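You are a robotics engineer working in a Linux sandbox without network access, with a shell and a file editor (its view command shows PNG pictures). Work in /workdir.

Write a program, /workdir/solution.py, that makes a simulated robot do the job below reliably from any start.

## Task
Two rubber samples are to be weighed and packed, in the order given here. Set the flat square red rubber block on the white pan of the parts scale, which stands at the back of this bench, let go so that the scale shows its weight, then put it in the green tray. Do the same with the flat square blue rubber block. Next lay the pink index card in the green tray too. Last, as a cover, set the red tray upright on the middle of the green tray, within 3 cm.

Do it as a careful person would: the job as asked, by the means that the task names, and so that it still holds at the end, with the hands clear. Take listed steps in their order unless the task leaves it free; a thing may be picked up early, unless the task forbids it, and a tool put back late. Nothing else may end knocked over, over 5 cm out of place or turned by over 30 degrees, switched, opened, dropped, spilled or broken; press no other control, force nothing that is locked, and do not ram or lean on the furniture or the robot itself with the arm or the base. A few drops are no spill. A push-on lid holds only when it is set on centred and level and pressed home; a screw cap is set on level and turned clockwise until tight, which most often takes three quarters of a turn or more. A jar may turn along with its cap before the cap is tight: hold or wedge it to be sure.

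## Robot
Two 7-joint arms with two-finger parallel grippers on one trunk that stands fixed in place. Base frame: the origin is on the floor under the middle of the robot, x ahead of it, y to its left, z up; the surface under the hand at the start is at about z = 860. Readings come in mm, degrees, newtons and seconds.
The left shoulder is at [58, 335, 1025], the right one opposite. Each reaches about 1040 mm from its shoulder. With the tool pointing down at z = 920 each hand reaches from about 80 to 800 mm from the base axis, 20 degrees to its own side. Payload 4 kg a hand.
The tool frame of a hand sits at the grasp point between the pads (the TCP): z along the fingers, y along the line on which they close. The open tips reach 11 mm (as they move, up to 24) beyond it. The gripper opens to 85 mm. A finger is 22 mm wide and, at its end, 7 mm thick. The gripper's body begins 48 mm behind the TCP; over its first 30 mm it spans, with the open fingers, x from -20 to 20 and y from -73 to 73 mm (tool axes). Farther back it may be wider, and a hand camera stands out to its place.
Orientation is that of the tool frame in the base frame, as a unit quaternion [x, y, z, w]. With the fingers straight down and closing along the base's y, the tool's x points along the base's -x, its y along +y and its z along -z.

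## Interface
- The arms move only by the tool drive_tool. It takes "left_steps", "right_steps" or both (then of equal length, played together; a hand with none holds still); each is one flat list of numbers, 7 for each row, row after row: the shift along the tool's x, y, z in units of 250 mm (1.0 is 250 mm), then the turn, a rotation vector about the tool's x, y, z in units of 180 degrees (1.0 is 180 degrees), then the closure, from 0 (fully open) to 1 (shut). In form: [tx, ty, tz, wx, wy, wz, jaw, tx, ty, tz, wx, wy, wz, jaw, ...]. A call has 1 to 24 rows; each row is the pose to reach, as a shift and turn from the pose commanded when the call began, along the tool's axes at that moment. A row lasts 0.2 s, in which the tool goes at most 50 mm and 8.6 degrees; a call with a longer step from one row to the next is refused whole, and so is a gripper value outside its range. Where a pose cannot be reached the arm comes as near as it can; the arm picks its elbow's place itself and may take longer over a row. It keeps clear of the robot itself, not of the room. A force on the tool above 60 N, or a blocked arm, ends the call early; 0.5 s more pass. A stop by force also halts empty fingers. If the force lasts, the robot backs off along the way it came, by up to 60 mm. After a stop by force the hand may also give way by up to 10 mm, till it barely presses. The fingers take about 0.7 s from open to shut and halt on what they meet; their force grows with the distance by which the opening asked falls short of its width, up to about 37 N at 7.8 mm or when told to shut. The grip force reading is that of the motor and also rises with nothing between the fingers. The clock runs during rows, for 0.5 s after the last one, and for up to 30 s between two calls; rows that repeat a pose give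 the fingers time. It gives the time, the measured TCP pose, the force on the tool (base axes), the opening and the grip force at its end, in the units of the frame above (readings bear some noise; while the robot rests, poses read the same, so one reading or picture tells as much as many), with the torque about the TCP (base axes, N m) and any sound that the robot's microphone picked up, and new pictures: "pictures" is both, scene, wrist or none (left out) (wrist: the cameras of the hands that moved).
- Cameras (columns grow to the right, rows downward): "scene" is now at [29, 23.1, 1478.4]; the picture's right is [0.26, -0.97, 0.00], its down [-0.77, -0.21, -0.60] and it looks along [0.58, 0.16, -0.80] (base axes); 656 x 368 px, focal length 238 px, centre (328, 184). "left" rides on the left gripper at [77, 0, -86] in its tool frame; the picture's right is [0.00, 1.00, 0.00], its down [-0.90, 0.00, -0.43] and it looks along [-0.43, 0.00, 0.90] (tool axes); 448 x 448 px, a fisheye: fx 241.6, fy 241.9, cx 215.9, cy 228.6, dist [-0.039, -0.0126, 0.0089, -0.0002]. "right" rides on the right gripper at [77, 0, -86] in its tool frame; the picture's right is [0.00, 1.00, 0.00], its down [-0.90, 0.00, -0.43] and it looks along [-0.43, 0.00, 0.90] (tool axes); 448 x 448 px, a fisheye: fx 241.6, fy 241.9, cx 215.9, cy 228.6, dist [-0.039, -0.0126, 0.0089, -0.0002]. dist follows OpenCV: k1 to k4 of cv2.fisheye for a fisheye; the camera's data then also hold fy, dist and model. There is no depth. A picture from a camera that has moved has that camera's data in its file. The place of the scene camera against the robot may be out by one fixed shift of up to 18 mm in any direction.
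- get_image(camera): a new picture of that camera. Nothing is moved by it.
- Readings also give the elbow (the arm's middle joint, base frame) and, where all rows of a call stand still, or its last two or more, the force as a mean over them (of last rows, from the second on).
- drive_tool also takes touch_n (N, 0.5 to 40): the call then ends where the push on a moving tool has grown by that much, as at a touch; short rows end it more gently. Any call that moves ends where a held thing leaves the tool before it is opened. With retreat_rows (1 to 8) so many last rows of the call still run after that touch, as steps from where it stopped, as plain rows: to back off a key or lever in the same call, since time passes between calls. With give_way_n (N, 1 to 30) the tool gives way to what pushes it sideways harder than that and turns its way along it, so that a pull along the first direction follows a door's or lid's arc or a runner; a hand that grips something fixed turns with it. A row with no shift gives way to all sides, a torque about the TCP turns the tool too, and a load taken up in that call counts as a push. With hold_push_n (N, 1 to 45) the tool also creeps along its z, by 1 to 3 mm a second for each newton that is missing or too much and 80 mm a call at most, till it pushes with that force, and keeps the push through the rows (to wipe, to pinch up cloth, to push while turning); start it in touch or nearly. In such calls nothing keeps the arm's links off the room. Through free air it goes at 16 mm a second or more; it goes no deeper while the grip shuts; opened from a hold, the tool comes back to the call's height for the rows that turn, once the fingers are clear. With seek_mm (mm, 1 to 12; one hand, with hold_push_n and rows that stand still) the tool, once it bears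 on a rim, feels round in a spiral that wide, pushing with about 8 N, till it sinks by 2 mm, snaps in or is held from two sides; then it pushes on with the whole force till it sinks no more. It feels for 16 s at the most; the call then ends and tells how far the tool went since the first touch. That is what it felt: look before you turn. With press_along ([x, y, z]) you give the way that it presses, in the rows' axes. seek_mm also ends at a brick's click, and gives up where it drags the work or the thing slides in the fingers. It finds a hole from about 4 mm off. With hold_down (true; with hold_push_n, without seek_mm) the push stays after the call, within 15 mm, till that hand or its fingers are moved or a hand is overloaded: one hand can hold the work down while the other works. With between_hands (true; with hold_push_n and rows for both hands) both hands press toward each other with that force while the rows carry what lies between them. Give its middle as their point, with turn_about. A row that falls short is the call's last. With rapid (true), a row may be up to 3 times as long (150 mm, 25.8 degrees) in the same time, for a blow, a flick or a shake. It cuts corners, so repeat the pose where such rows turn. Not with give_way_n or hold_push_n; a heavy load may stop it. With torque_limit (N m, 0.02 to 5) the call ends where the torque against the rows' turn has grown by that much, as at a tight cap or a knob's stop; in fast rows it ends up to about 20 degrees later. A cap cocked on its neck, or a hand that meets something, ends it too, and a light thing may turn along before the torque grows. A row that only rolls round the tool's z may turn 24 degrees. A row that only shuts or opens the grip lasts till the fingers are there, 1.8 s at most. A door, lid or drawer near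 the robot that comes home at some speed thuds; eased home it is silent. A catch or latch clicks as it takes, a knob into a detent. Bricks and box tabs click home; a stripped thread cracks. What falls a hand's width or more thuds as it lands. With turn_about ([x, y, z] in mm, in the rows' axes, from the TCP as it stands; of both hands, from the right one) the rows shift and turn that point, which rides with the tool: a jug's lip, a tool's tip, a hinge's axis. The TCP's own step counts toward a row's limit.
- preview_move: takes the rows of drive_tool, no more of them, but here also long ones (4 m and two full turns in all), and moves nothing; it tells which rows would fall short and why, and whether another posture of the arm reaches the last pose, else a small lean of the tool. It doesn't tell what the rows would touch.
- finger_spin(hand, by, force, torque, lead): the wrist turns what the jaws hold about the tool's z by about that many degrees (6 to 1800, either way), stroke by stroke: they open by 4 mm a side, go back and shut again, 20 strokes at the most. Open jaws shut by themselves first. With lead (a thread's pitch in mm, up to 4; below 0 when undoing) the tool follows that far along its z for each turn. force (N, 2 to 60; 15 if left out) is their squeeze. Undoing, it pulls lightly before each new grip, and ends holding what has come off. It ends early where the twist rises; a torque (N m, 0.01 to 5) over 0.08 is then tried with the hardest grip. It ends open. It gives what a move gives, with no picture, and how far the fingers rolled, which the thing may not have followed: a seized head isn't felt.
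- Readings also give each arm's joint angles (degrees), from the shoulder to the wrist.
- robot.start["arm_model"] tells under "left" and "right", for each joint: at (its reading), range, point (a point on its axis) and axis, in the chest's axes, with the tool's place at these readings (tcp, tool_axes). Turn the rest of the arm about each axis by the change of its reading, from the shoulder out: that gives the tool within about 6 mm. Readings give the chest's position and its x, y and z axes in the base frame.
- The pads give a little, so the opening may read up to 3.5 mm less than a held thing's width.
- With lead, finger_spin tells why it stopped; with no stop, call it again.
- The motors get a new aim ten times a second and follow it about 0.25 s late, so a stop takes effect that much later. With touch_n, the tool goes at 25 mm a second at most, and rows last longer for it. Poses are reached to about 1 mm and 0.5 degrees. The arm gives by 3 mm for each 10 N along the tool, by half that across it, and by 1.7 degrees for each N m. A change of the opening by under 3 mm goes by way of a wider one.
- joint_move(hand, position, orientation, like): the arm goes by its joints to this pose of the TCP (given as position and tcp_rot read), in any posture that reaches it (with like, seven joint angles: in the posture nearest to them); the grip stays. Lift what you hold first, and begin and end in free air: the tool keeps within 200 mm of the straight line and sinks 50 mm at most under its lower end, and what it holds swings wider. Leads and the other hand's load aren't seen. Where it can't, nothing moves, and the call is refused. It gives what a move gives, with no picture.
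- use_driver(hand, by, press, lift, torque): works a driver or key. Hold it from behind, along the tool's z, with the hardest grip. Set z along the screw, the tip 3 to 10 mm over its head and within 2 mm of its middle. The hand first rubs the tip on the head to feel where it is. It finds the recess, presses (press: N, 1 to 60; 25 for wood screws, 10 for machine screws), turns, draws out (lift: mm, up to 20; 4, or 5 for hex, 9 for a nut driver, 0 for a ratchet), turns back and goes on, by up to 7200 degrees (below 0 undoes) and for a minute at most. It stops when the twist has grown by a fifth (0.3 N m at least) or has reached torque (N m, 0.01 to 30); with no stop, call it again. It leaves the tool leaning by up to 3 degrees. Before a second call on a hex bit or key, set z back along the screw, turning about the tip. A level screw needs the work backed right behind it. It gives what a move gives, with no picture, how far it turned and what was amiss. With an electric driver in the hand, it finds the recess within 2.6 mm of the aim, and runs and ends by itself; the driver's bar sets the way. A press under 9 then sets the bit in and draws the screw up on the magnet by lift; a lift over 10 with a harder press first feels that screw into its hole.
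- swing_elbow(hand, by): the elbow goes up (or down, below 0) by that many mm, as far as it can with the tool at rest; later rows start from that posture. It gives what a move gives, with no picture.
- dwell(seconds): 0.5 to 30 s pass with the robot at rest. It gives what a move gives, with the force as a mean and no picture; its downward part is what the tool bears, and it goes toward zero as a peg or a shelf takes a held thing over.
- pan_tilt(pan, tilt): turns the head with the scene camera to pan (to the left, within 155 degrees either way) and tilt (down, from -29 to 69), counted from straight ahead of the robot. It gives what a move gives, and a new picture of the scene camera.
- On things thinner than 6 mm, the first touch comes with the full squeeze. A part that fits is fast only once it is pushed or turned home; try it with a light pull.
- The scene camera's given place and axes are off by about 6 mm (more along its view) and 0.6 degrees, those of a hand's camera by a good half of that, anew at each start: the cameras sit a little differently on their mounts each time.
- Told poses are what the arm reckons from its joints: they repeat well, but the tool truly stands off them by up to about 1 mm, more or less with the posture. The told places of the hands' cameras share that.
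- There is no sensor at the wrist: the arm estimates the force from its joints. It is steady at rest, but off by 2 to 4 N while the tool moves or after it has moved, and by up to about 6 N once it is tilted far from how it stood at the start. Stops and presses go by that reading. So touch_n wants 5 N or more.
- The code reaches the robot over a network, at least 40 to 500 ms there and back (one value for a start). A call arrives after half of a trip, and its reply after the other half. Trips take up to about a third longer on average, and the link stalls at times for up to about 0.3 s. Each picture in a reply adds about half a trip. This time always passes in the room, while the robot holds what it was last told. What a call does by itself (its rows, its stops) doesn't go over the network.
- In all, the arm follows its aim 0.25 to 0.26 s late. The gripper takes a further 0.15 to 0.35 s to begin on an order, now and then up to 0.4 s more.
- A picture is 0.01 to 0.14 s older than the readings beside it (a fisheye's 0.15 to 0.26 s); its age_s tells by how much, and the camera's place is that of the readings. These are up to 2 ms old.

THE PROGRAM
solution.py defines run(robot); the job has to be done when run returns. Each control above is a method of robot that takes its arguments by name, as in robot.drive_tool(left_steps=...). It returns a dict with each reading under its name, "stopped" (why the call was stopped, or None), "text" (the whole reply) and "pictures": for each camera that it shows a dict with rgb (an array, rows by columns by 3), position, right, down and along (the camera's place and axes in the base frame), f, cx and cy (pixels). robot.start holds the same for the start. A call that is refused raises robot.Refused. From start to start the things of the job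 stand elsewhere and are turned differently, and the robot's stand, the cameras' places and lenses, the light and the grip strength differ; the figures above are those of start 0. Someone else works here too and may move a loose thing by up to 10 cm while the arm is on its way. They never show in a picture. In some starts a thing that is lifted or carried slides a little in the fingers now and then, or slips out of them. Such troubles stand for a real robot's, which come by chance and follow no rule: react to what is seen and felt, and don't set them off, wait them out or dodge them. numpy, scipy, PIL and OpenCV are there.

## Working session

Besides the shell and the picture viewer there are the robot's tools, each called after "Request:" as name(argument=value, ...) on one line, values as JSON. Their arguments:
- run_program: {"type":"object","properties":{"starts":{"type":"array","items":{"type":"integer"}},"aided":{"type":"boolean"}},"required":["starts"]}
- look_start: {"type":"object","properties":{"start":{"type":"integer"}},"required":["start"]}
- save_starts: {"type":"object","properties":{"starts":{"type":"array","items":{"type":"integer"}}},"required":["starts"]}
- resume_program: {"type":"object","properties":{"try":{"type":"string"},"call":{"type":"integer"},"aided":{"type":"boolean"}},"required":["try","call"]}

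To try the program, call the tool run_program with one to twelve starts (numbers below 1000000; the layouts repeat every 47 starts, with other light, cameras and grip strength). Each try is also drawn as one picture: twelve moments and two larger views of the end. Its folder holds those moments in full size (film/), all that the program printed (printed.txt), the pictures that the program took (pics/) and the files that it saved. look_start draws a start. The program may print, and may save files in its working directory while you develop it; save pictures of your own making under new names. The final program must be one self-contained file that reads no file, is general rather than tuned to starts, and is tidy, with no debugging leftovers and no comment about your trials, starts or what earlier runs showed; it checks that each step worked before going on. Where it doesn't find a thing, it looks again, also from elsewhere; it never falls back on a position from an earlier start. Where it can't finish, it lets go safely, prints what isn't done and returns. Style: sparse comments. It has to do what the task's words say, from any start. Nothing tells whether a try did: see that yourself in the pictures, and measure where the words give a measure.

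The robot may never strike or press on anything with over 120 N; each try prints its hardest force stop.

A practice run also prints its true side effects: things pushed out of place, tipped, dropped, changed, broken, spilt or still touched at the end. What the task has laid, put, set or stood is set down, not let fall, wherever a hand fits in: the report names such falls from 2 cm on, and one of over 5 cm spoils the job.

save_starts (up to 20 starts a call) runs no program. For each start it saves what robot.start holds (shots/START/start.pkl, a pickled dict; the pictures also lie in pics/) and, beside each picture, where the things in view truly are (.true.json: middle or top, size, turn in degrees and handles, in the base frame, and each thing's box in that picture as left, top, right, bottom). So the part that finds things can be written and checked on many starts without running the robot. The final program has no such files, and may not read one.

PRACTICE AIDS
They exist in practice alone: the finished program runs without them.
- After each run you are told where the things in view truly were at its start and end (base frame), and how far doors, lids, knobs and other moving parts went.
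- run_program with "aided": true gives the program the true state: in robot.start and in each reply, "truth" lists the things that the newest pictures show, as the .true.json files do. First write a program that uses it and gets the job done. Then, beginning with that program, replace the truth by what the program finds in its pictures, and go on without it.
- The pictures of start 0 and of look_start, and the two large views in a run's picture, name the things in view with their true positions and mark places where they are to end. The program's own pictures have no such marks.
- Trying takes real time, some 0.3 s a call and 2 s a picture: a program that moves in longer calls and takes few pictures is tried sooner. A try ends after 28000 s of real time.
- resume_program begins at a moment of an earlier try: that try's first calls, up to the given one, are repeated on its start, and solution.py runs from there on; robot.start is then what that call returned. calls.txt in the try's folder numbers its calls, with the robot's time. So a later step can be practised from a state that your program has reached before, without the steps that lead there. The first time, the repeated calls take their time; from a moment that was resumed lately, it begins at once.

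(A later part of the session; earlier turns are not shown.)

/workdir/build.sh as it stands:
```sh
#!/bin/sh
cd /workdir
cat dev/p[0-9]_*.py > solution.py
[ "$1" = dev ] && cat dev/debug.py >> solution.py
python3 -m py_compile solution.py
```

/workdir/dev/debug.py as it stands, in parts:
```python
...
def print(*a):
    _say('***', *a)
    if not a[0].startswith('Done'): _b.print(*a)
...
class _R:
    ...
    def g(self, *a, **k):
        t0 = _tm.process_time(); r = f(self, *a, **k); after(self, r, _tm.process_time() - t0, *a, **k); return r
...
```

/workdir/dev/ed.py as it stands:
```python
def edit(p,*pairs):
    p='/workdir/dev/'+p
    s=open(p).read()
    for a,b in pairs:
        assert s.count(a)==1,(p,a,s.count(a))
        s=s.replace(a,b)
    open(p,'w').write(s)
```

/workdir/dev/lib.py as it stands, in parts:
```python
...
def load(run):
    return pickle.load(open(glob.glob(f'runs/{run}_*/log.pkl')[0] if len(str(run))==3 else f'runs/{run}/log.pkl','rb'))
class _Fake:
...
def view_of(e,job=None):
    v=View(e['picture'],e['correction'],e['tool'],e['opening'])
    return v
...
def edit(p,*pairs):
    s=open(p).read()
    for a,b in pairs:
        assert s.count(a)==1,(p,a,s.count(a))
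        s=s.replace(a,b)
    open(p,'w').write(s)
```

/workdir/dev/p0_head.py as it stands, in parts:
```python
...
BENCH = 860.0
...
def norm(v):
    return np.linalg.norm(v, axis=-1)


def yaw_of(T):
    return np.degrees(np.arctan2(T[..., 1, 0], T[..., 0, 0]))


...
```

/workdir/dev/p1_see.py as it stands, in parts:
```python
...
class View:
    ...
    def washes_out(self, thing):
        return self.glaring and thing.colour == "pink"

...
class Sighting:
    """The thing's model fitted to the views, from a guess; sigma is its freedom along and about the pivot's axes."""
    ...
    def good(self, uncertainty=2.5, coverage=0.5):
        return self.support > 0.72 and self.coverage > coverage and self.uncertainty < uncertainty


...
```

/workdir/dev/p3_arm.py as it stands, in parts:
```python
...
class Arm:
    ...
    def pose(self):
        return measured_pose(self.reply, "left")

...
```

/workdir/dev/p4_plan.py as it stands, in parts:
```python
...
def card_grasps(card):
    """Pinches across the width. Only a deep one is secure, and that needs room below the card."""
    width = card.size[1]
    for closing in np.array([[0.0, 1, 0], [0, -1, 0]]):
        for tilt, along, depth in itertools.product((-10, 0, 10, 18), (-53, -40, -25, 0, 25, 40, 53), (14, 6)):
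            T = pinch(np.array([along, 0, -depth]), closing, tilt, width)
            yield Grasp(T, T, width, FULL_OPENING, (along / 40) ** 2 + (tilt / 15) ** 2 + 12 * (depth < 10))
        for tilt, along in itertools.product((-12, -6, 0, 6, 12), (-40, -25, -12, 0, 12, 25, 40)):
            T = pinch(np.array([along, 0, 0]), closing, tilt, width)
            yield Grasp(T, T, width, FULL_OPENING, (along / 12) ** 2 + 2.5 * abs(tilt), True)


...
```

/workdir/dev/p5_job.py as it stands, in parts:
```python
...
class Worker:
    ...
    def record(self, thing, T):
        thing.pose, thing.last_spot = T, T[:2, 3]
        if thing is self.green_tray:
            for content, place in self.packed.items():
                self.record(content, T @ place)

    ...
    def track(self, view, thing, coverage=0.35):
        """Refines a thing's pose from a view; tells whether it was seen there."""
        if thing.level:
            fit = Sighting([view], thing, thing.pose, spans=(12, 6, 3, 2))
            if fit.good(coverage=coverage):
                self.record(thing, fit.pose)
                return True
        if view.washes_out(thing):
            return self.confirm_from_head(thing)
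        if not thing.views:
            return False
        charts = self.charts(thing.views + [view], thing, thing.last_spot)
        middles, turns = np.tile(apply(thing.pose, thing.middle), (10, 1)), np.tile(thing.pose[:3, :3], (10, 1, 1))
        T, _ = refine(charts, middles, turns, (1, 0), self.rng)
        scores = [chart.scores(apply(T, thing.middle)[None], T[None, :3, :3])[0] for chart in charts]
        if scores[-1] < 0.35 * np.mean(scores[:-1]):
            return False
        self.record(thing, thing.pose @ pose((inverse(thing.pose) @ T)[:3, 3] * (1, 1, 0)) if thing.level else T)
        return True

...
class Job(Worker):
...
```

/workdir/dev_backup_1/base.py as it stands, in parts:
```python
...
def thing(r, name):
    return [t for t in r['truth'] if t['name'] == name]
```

```bash
cd /workdir && cat > /tmp/e.py <<'EOF'
exec(open('dev/ed.py').read())
edit('p5_job.py',
("""            fit = Sighting([view], thing, thing.pose, spans=(12, 6, 3, 2))
            if fit.good(coverage=coverage):
                self.record(thing, fit.pose)
                return True
""","""            fit = Sighting([view], thing, thing.pose, (60, 60, 0.4, 0, 0, 40), (12, 6, 3, 2))
            if fit.good(coverage=coverage):
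                self.record(thing, pose((*fit.pose[:2, 3], thing.pose[2, 3]), yaw_of(fit.pose)))
                return True
"""))
edit('p4_plan.py',
("(-53, -40, -25, 0, 25, 40, 53), (14, 6)):","(-53, -40, -25, 0, 25, 40, 53), (13, 10, 6)):"),
("(along / 40) ** 2 + (tilt / 15) ** 2 + 12 * (depth < 10))","(along / 40) ** 2 + (tilt / 15) ** 2 + ((13 - depth) / 2) ** 2)"))
EOF
python3 /tmp/e.py
cat > dev/t20.py <<'EOF'
exec(open('dev/lib.py').read())
# compare level tracking with different z freedom against truth
names={'red block':'rubber sample','blue block':'rubber sample','green tray':'green parts tray','red tray':'red parts tray','index card':'index card'}
import collections
res=collections.defaultdict(list)
for run in sorted(glob.glob('runs/01[2468]_*')):
    try: log=pickle.load(open(run+'/log.pkl','rb'))
    except Exception: continue
    j=Job(_Fake()); th={t.name:t for t in j.world.things}
    for e in log[5:]:
        if e['held'] or not e['truth'] or e['tool'][2,3]>BENCH+150: continue
        v=None
        for n,T in e['poses'].items():
            if T is None or T[2,2]<0.999 or norm(T[:2,3]-e['tool'][:2,3])>75: continue
            c=[t for t in e['truth'] if t['name']==names[n] and 'centre' in t]
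            if not c: continue
            t=min(c,key=lambda t:norm(np.array(t['centre'])-T[:3,3]))
            if norm(np.array(t['centre'])[:2]-T[:2,3])>8 or t['tilt']>2: continue
            v=v or view_of(e)
            if v.washes_out(th[n]): continue
            for sz in (0,0.2,0.4,1,2):
                f=Sighting([v],th[n],T,(60,60,sz,0,0,40),(12,6,3,2))
                res[n,sz].append((norm(f.pose[:2,3]-t['centre'][:2]),f.support,f.good(coverage=0.25),f.pose[2,3]-T[2,3]))
for k in sorted(res):
    a=np.array(res[k],float); g=a[:,2]>0
    print(k,len(a),'good %.2f err mean %.2f max %.2f  support p10 %.2f dz %.1f..%.1f'%(g.mean(),a[g,0].mean(),a[g,0].max(),np.percentile(a[:,1],10),a[g,3].min(),a[g,3].max()))
EOF
time python3 dev/t20.py
```

```text
('blue block', 0) 95 good 0.96 err mean 1.25 max 2.50  support p10 0.99 dz 0.0..0.0
('blue block', 0.2) 95 good 0.96 err mean 1.23 max 2.40  support p10 1.00 dz -0.9..0.0
('blue block', 0.4) 95 good 0.96 err mean 1.29 max 2.59  support p10 1.00 dz -2.3..0.1
('blue block', 1) 95 good 0.96 err mean 1.45 max 3.30  support p10 1.00 dz -3.3..0.5
('blue block', 2) 95 good 0.96 err mean 1.55 max 3.46  support p10 1.00 dz -4.3..0.7
('green tray', 0) 67 good 1.00 err mean 1.48 max 2.65  support p10 0.99 dz 0.0..0.0
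('green tray', 0.2) 67 good 1.00 err mean 1.47 max 2.93  support p10 0.99 dz -0.6..0.6
('green tray', 0.4) 67 good 1.00 err mean 1.48 max 3.14  support p10 0.99 dz -1.0..1.0
('green tray', 1) 67 good 1.00 err mean 1.49 max 3.25  support p10 0.99 dz -1.5..1.2
('green tray', 2) 67 good 1.00 err mean 1.49 max 3.27  support p10 0.99 dz -1.8..1.2
('index card', 0) 111 good 0.95 err mean 1.40 max 3.16  support p10 0.82 dz 0.0..0.0
('index card', 0.2) 111 good 1.00 err mean 1.34 max 2.95  support p10 0.99 dz 0.3..1.8
('index card', 0.4) 111 good 1.00 err mean 1.32 max 2.78  support p10 0.99 dz 0.6..2.7
('index card', 1) 111 good 1.00 err mean 1.31 max 2.63  support p10 0.99 dz 0.8..3.7
('index card', 2) 111 good 1.00 err mean 1.32 max 2.61  support p10 0.99 dz 0.9..4.0
('red block', 0) 135 good 0.85 err mean 1.63 max 4.71  support p10 0.02 dz 0.0..0.0
('red block', 0.2) 135 good 0.85 err mean 1.62 max 4.51  support p10 0.02 dz -0.8..0.2
('red block', 0.4) 135 good 0.85 err mean 1.60 max 3.99  support p10 0.02 dz -2.2..0.8
('red block', 1) 135 good 0.85 err mean 1.61 max 3.12  support p10 0.02 dz -3.6..1.9
('red block', 2) 135 good 0.85 err mean 1.63 max 3.14  support p10 0.02 dz -4.1..2.5
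('red tray', 0) 49 good 1.00 err mean 1.38 max 2.98  support p10 0.98 dz 0.0..0.0
('red tray', 0.2) 49 good 1.00 err mean 1.41 max 2.98  support p10 0.97 dz -0.6..0.6
('red tray', 0.4) 49 good 1.00 err mean 1.43 max 2.97  support p10 0.97 dz -0.9..0.9
('red tray', 1) 49 good 1.00 err mean 1.44 max 2.97  support p10 0.97 dz -1.1..1.0
('red tray', 2) 49 good 1.00 err mean 1.44 max 2.97  support p10 0.97 dz -1.1..1.0
real	1m9.417s
user	1m8.519s
sys	0m0.621s
```

```bash
cd /workdir && sed -i 's/(60, 60, 0.4, 0, 0, 40)/(60, 60, 0.25, 0, 0, 40)/' dev/p5_job.py && ./build.sh && python3 -c "import solution" && wc solution.py
```

```text
 1665  9663 83154 solution.py
```

Request:
run_program(starts=[1043,1004,1033])

```text
start 1043: the program ran to its end; ended at 440 s after 245 calls; force stops 0; side effects: none; picture: runs/019_start1043/film.png
truly, at the start (base frame, mm): rubber sample middle [730.0, 130.0, 868.0], turned 136.0 degrees; parts scale pan top [535.0, -305.0, 898.0], turned -180.0 degrees; green parts tray middle [650.0, -8.0, 877.0], turned -180.0 degrees; rubber sample middle [301.0, 202.0, 868.0], turned -47.0 degrees; index card middle [458.0, 154.0, 861.0], turned 147.0 degrees; red parts tray middle [452.0, -104.0, 877.0], turned 92.0 degrees; parts scale power switch middle [408.0, -238.0, 927.0], turned to 44.0 degrees (shut 0.0, open 44.0); parts scale tare button middle [355.0, -239.0, 917.0], slid to -0.0 (shut 0.0, open 3.0); parts scale hold button middle [302.0, -239.0, 917.0], slid to -0.0 (shut 0.0, open 3.0); nose cone middle [290.0, -128.0, 897.0], turned 177.0 degrees; parts scale load cell middle [535.0, -305.0, 895.0], slid to 0.0 (shut -1.0, open 4.0); rubber stamp middle [290.0, 50.0, 899.0], turned -180.0 degrees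; parts scale cord middle [346.0, -464.0, 874.0]; servo tester pulse dial middle [743.0, -236.0, 921.0], turned to 0.0 degrees (shut 0.0, open 100.0); parts scale plug middle [335.0, -546.0, 960.0], turned 180.0 degrees; servo tester middle [820.0, -280.0, 920.0], turned 180.0 degrees
truly, at the end (base frame, mm): parts scale pan top [535.0, -305.0, 898.0], turned -180.0 degrees; green parts tray middle [650.0, -8.0, 877.0], turned 180.0 degrees; red parts tray middle [651.0, -8.0, 912.0], turned 180.0 degrees; parts scale plug middle [335.0, -546.0, 960.0], turned 180.0 degrees; servo middle [810.0, -138.0, 878.0], turned 175.0 degrees; servo tester pulse dial middle [743.0, -236.0, 921.0], turned to 0.0 degrees (shut 0.0, open 100.0); parts scale cord middle [346.0, -464.0, 874.0]; servo tester power switch middle [823.0, -229.0, 920.0], turned to -0.0 degrees (shut 0.0, open 44.0); servo middle [890.0, -138.0, 878.0], turned -173.0 degrees; parts scale power switch middle [408.0, -238.0, 927.0], turned to 44.0 degrees (shut 0.0, open 44.0); rubber stamp middle [290.0, 50.0, 899.0], turned -180.0 degrees; servo tester middle [820.0, -280.0, 920.0], turned 180.0 degrees; parts scale load cell middle [535.0, -305.0, 895.0], slid to -0.0 (shut -1.0, open 4.0); servo middle [970.0, -138.0, 878.0], turned -178.0 degrees; parts scale tare button middle [355.0, -239.0, 917.0], slid to -0.0 (shut 0.0, open 3.0); parts scale hold button middle [302.0, -239.0, 917.0], slid to -0.0 (shut 0.0, open 3.0)
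truly, parts that move: parts scale power switch turns from 0 (shut) to 44 (open) degrees: 44 at the start, 44 to 44 on the way, 44 at the end; parts scale tare button slides from 0 (shut) to 3 (open) mm: -0 at the start, -0 to -0 on the way, -0 at the end; parts scale hold button slides from 0 (shut) to 3 (open) mm: -0 at the start, -0 to -0 on the way, -0 at the end; parts scale load cell slides from -1 (shut) to 4 (open) mm: 0 at the start, 0 to 0.3 on the way, -0 at the end; servo tester pulse dial turns from 0 (shut) to 100 (open) degrees: 0 at the start, 0 to 0 on the way, 0 at the end; preparation bench spare motor drawer slides from 0 (shut) to 328 (open) mm: 0 at the start, 0 to 0 on the way, 0 at the end; servo tester power switch turns from 0 (shut) to 44 (open) degrees: -0 at the start, -0 to -0 on the way, -0 at the end
Done: weigh the red block
Setback: the red block slipped out of the fingers.
Done: put the red block in the green tray
Done: weigh the blue block
Done: put the blue block in the green tray
Setback: the index card slipped out of the fingers.
Done: lay the index card in the green tray
Done: set the red tray on the green tray

start 1004: the program ran to its end; ended at 375 s after 191 calls; force stops 0; side effects: none; picture: runs/019_start1004/film.png
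truly, at the start (base frame, mm): rubber sample middle [738.0, 81.0, 868.0], turned -178.0 degrees; parts scale pan top [485.0, -255.0, 898.0], turned 180.0 degrees; green parts tray middle [582.0, 258.0, 877.0], turned 156.0 degrees; rubber sample middle [448.0, 152.0, 868.0], turned -91.0 degrees; index card middle [410.0, 251.0, 861.0], turned -8.0 degrees; red parts tray middle [557.0, 43.0, 877.0], turned 99.0 degrees; parts scale power switch middle [358.0, -188.0, 927.0], turned to 44.0 degrees (shut 0.0, open 44.0); parts scale tare button middle [305.0, -189.0, 917.0], slid to -0.0 (shut 0.0, open 3.0); parts scale load cell middle [485.0, -255.0, 895.0], slid to 0.0 (shut -1.0, open 4.0); parts scale hold button middle [252.0, -189.0, 917.0], slid to -0.0 (shut 0.0, open 3.0); rubber stamp middle [240.0, 100.0, 899.0], turned 180.0 degrees; servo tester pulse dial middle [693.0, -186.0, 921.0], turned to 0.0 degrees (shut 0.0, open 100.0); nose cone middle [240.0, 10.0, 897.0], turned 177.0 degrees; servo tester power switch middle [773.0, -180.0, 920.0], turned to -0.0 degrees (shut 0.0, open 44.0); parts scale cord middle [295.0, -414.0, 874.0]; servo tester middle [770.0, -230.0, 920.0], turned 180.0 degrees
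truly, at the end (base frame, mm): parts scale pan top [485.0, -255.0, 898.0], turned 180.0 degrees; green parts tray middle [582.0, 258.0, 877.0], turned 156.0 degrees; red parts tray middle [583.0, 257.0, 912.0], turned 156.0 degrees; parts scale plug middle [285.0, -496.0, 960.0], turned 180.0 degrees; servo middle [760.0, 0.0, 878.0], turned 175.0 degrees; parts scale cord middle [295.0, -414.0, 874.0]; rubber stamp middle [240.0, 100.0, 899.0], turned 180.0 degrees; servo middle [840.0, 0.0, 878.0], turned -173.0 degrees; nose cone middle [240.0, 10.0, 897.0], turned 177.0 degrees; servo tester pulse dial middle [693.0, -186.0, 921.0], turned to 0.0 degrees (shut 0.0, open 100.0)
truly, parts that move: parts scale power switch turns from 0 (shut) to 44 (open) degrees: 44 at the start, 44 to 44 on the way, 44 at the end; parts scale tare button slides from 0 (shut) to 3 (open) mm: -0 at the start, -0 to -0 on the way, -0 at the end; parts scale load cell slides from -1 (shut) to 4 (open) mm: 0 at the start, 0 to 0.2 on the way, -0 at the end; parts scale hold button slides from 0 (shut) to 3 (open) mm: -0 at the start, -0 to -0 on the way, -0 at the end; servo tester pulse dial turns from 0 (shut) to 100 (open) degrees: 0 at the start, 0 to 0 on the way, 0 at the end; servo tester power switch turns from 0 (shut) to 44 (open) degrees: -0 at the start, -0 to -0 on the way, -0 at the end; hardness tester zero button slides from 0 (shut) to 3 (open) mm: -0 at the start, -0 to -0 on the way, -0 at the end; hardness tester ram slides from 0 (shut) to 46 (open) mm: 0 at the start, 0 to 0 on the way, 0 at the end
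Done: weigh the red block
Done: put the red block in the green tray
Done: weigh the blue block
Done: put the blue block in the green tray
Done: lay the index card in the green tray
Done: set the red tray on the green tray

start 1033: the program ran to its end; ended at 358 s after 210 calls; force stops 0; side effects: none; picture: runs/019_start1033/film.png
truly, at the start (base frame, mm): rubber sample middle [646.0, 113.0, 868.0], turned -39.0 degrees; parts scale pan top [535.0, -205.0, 898.0], turned 180.0 degrees; green parts tray middle [724.0, 285.0, 877.0], turned 7.0 degrees; rubber sample middle [303.0, 281.0, 868.0], turned -144.0 degrees; index card middle [444.0, 283.0, 861.0], turned -86.0 degrees; red parts tray middle [505.0, 103.0, 877.0], turned 149.0 degrees; parts scale power switch middle [408.0, -138.0, 927.0], turned to 44.0 degrees (shut 0.0, open 44.0); parts scale tare button middle [355.0, -139.0, 917.0], slid to -0.0 (shut 0.0, open 3.0); parts scale hold button middle [302.0, -139.0, 917.0], slid to -0.0 (shut 0.0, open 3.0); nose cone middle [339.0, 10.0, 897.0], turned 177.0 degrees; rubber stamp middle [290.0, 150.0, 899.0], turned 180.0 degrees; parts scale load cell middle [535.0, -205.0, 895.0], slid to 0.0 (shut -1.0, open 4.0); parts scale cord middle [345.0, -364.0, 874.0]; servo tester pulse dial middle [743.0, -136.0, 921.0], turned to 0.0 degrees (shut 0.0, open 100.0); parts scale plug middle [335.0, -446.0, 960.0], turned 180.0 degrees
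truly, at the end (base frame, mm): parts scale pan top [535.0, -205.0, 898.0], turned 180.0 degrees; green parts tray middle [723.0, 285.0, 877.0], turned 7.0 degrees; red parts tray middle [725.0, 285.0, 912.0], turned -173.0 degrees; parts scale plug middle [335.0, -446.0, 960.0], turned 180.0 degrees; parts scale cord middle [345.0, -364.0, 874.0]; servo middle [859.0, 0.0, 878.0], turned 175.0 degrees
truly, parts that move: parts scale power switch turns from 0 (shut) to 44 (open) degrees: 44 at the start, 44 to 44 on the way, 44 at the end; parts scale tare button slides from 0 (shut) to 3 (open) mm: -0 at the start, -0 to -0 on the way, -0 at the end; parts scale hold button slides from 0 (shut) to 3 (open) mm: -0 at the start, -0 to -0 on the way, -0 at the end; parts scale load cell slides from -1 (shut) to 4 (open) mm: 0 at the start, 0 to 0.2 on the way, -0 at the end; servo tester pulse dial turns from 0 (shut) to 100 (open) degrees: 0 at the start, 0 to 0 on the way, 0 at the end; servo tester power switch turns from 0 (shut) to 44 (open) degrees: -0 at the start, -0 to -0 on the way, -0 at the end; servo tester pointer turns from -50 (shut) to 50 (open) degrees: 0 at the start, 0 to 0 on the way, 0 at the end; hardness tester zero button slides from 0 (shut) to 3 (open) mm: -0 at the start, -0 to -0 on the way, -0 at the end
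Done: weigh the red block
Setback: the red block slipped out of the fingers.
Done: put the red block in the green tray
Done: weigh the blue block
Done: put the blue block in the green tray
Done: lay the index card in the green tray
Done: set the red tray on the green tray
```

View /workdir/runs/019_start1043/film.png

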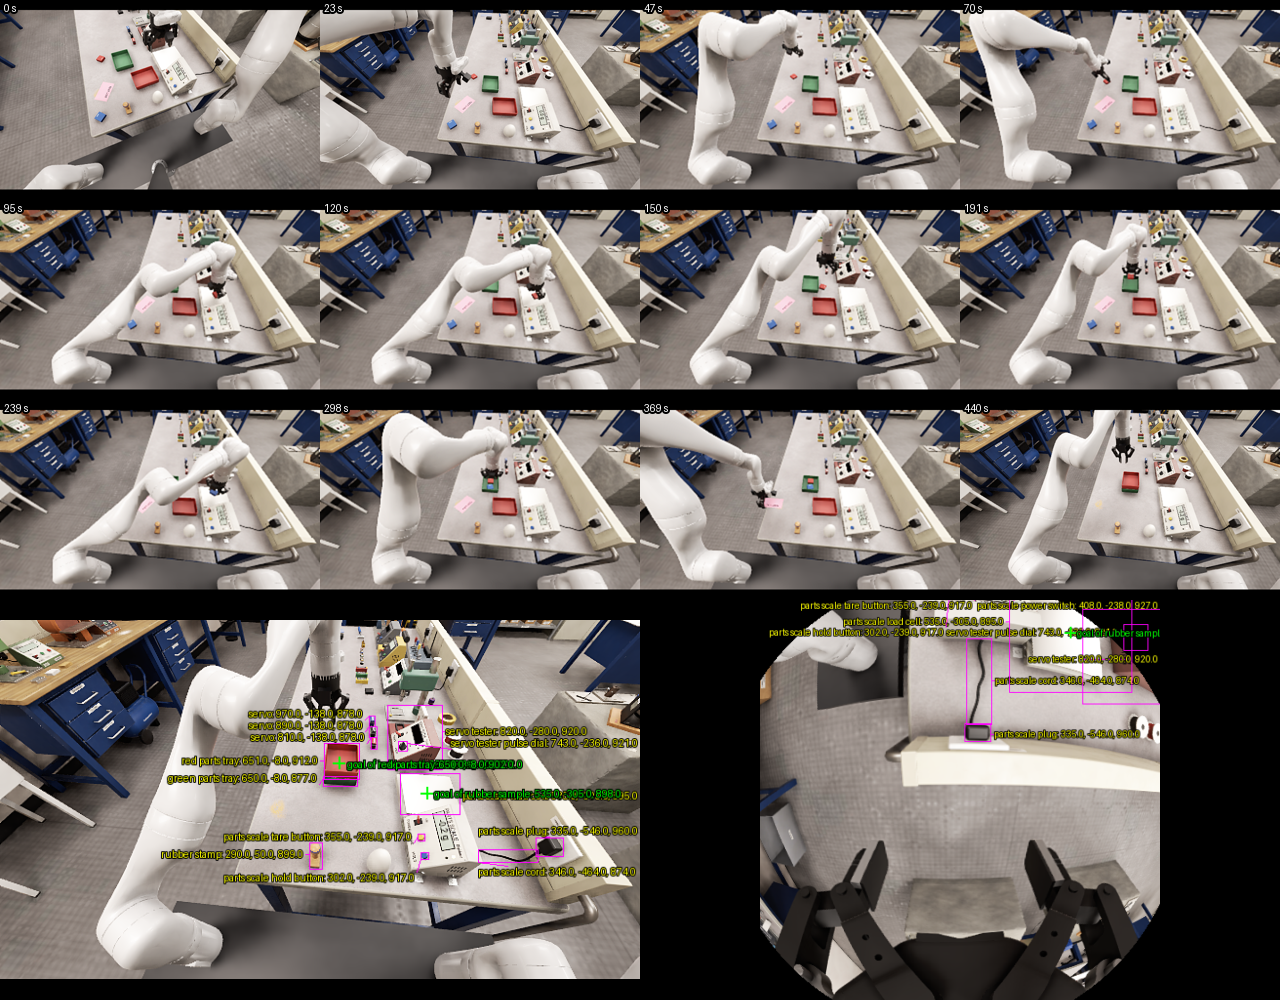

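```bash
cd /workdir && cp solution.py dev/fallback_019.py && ls runs/019_start1043 runs/019_start1043/film && ls runs/019_start1043/pics | head -100 | tr '\n' ' ' && grep -n dwell runs/019_start1043/calls.txt; du -sh runs; df -h . | tail -1
```

```text
runs/019_start1043:
calls.txt
film
film.png
pics
printed.txt
solution.py

runs/019_start1043/film:
00_0s.png
01_23s.png
02_47s.png
03_70s.png
04_95s.png
05_120s.png
06_150s.png
07_191s.png
08_239s.png
09_298s.png
10_369s.png
11_440s.png
000_left.json 000_left.png 000_right.json 000_right.png 000_scene.json 000_scene.png 004_scene.json 004_scene.png 009_left.json 009_left.png 010_left.json 010_left.png 011_scene.json 011_scene.png 013_left.json 013_left.png 016_left.json 016_left.png 018_left.json 018_left.png 020_left.json 020_left.png 023_left.json 023_left.png 028_left.json 028_left.png 031_left.json 031_left.png 037_left.json 037_left.png 042_left.json 042_left.png 045_left.json 045_left.png 052_left.json 052_left.png 058_left.json 058_left.png 059_left.json 059_left.png 069_left.json 069_left.png 075_left.json 075_left.png 076_left.json 076_left.png 078_left.json 078_left.png 080_left.json 080_left.png 087_left.json 087_left.png 097_left.json 097_left.png 100_left.json 100_left.png 103_left.json 103_left.png 105_left.json 105_left.png 112_left.json 112_left.png 114_left.json 114_left.png 121_left.json 121_left.png 126_left.json 126_left.png 135_left.json 135_left.png 136_left.json 136_left.png 142_left.json 142_left.png 144_left.json 144_left.png 151_left.json 151_left.png 155_left.json 155_left.png 164_left.json 164_left.png 170_left.json 170_left.png 171_left.json 171_left.png 173_left.json 173_left.png 180_left.json 180_left.png 181_left.json 181_left.png 182_left.json 182_left.png 186_left.json 186_left.png 194_left.json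 194_left.png 199_left.json 199_left.png 55:55 106.3 s dwell
135:135 255.2 s dwell
1.6G	runs
/dev/vda        252G  3.2G   79G   4% /
```

```bash
cd /workdir && cat > solution.py <<'EOF'
def run(robot):
    robot.pan_tilt(pan=-35, tilt=50)
    robot.get_image(camera="scene")
EOF
```

```text
(no output)
```

Request:
resume_program(try="019_start1043", call=55)

```text
start 1043: the program ran to its end; ended at 108 s after 2 calls; force stops 0; side effects: none; picture: runs/020_start1043/film.png
truly, at the start (base frame, mm): rubber sample middle [730.0, 130.0, 868.0], turned 136.0 degrees; parts scale pan top [535.0, -305.0, 898.0], turned -180.0 degrees; green parts tray middle [650.0, -8.0, 877.0], turned -180.0 degrees; rubber sample middle [301.0, 202.0, 868.0], turned -47.0 degrees; index card middle [458.0, 154.0, 861.0], turned 147.0 degrees; red parts tray middle [452.0, -104.0, 877.0], turned 92.0 degrees; parts scale power switch middle [408.0, -238.0, 927.0], turned to 44.0 degrees (shut 0.0, open 44.0); parts scale tare button middle [355.0, -239.0, 917.0], slid to -0.0 (shut 0.0, open 3.0); parts scale hold button middle [302.0, -239.0, 917.0], slid to -0.0 (shut 0.0, open 3.0); nose cone middle [290.0, -128.0, 897.0], turned 177.0 degrees; parts scale load cell middle [535.0, -305.0, 895.0], slid to 0.0 (shut -1.0, open 4.0); rubber stamp middle [290.0, 50.0, 899.0], turned -180.0 degrees; parts scale cord middle [346.0, -464.0, 874.0]; servo tester pulse dial middle [743.0, -236.0, 921.0], turned to 0.0 degrees (shut 0.0, open 100.0); parts scale plug middle [335.0, -546.0, 960.0], turned 180.0 degrees; servo tester middle [820.0, -280.0, 920.0], turned 180.0 degrees
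truly, at the end (base frame, mm): rubber sample middle [536.0, -310.0, 906.0], turned 110.0 degrees; parts scale pan top [535.0, -305.0, 898.0], turned -180.0 degrees; green parts tray middle [650.0, -8.0, 877.0], turned -180.0 degrees; rubber sample middle [301.0, 202.0, 868.0], turned -47.0 degrees; index card middle [458.0, 154.0, 861.0], turned 147.0 degrees; red parts tray middle [452.0, -104.0, 877.0], turned 92.0 degrees; parts scale load cell middle [535.0, -305.0, 895.0], slid to 0.0 (shut -1.0, open 4.0); parts scale power switch middle [408.0, -238.0, 927.0], turned to 44.0 degrees (shut 0.0, open 44.0); parts scale tare button middle [355.0, -239.0, 917.0], slid to -0.0 (shut 0.0, open 3.0); servo tester pulse dial middle [743.0, -236.0, 921.0], turned to 0.0 degrees (shut 0.0, open 100.0); parts scale plug middle [335.0, -546.0, 960.0], turned 180.0 degrees; parts scale hold button middle [302.0, -239.0, 917.0], slid to -0.0 (shut 0.0, open 3.0); parts scale cord middle [346.0, -464.0, 874.0]; servo tester middle [820.0, -280.0, 920.0], turned 180.0 degrees; servo tester power switch middle [823.0, -229.0, 920.0], turned to -0.0 degrees (shut 0.0, open 44.0); nose cone middle [290.0, -128.0, 897.0], turned 177.0 degrees
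truly, parts that move: parts scale power switch turns from 0 (shut) to 44 (open) degrees: 44 at the start, 44 to 44 on the way, 44 at the end; parts scale tare button slides from 0 (shut) to 3 (open) mm: -0 at the start, -0 to -0 on the way, -0 at the end; parts scale hold button slides from 0 (shut) to 3 (open) mm: -0 at the start, -0 to -0 on the way, -0 at the end; parts scale load cell slides from -1 (shut) to 4 (open) mm: 0 at the start, 0 to 0.2 on the way, 0 at the end; servo tester pulse dial turns from 0 (shut) to 100 (open) degrees: 0 at the start, 0 to 0 on the way, 0 at the end; preparation bench spare motor drawer slides from 0 (shut) to 328 (open) mm: 0 at the start, 0 to 0 on the way, 0 at the end; servo tester power switch turns from 0 (shut) to 44 (open) degrees: -0 at the start, -0 to -0 on the way, -0 at the end; preparation bench coax adapter drawer slides from 0 (shut) to 328 (open) mm: 0 at the start, 0 to 0 on the way, 0 at the end
```

```bash
cd /workdir && ./build.sh && ls runs/020_start1043/pics && python3 -c "
from PIL import Image
import glob
f=sorted(glob.glob('runs/020_start1043/pics/*scene.png'))[-1]
a=Image.open(f).crop((180,60,480,300)).resize((900,720),Image.BICUBIC); a.save('dev/m.png')"
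```

```text
073_scene.json
073_scene.png
074_scene.json
074_scene.png
```

View /workdir/dev/m.png

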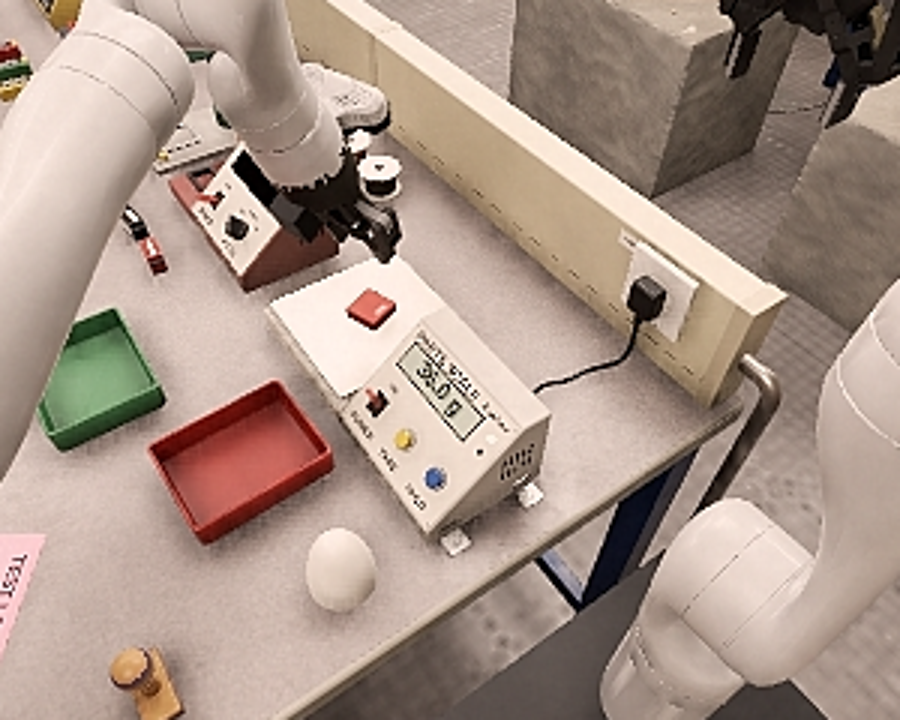

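```bash
cd /workdir && python3 - <<'EOF'
import json,glob,collections
c=collections.Counter()
for s in glob.glob('shots/*'):
    for f in glob.glob(s+'/pics/*scene*.true.json'):
        d=json.load(open(f)); d=d if isinstance(d,list) else d.get('things',d)
        for t in d:
            if 'scale power' in t['name']: c[str({k:v for k,v in t.items() if k not in('centre','box','name','handles','size')})[:150]]+=1
print(c.most_common(4))
EOF
./build.sh dev
```

```text
[("{'moves': 'turns', 'axis': [1.0, 0.0, 0.0], 'pivot': [358.0, -192.0, 913.0], 'now': 44.0, 'shut_open': [0.0, 44.0]}", 31), ("{'moves': 'turns', 'axis': [1.0, 0.0, 0.0], 'pivot': [408.0, -242.0, 913.0], 'now': 44.0, 'shut_open': [0.0, 44.0]}", 10), ("{'moves': 'turns', 'axis': [1.0, 0.0, 0.0], 'pivot': [408.0, -192.0, 913.0], 'now': 44.0, 'shut_open': [0.0, 44.0]}", 4), ("{'moves': 'turns', 'axis': [1.0, 0.0, 0.0], 'pivot': [408.0, -142.0, 913.0], 'now': 44.0, 'shut_open': [0.0, 44.0]}", 2)]
```

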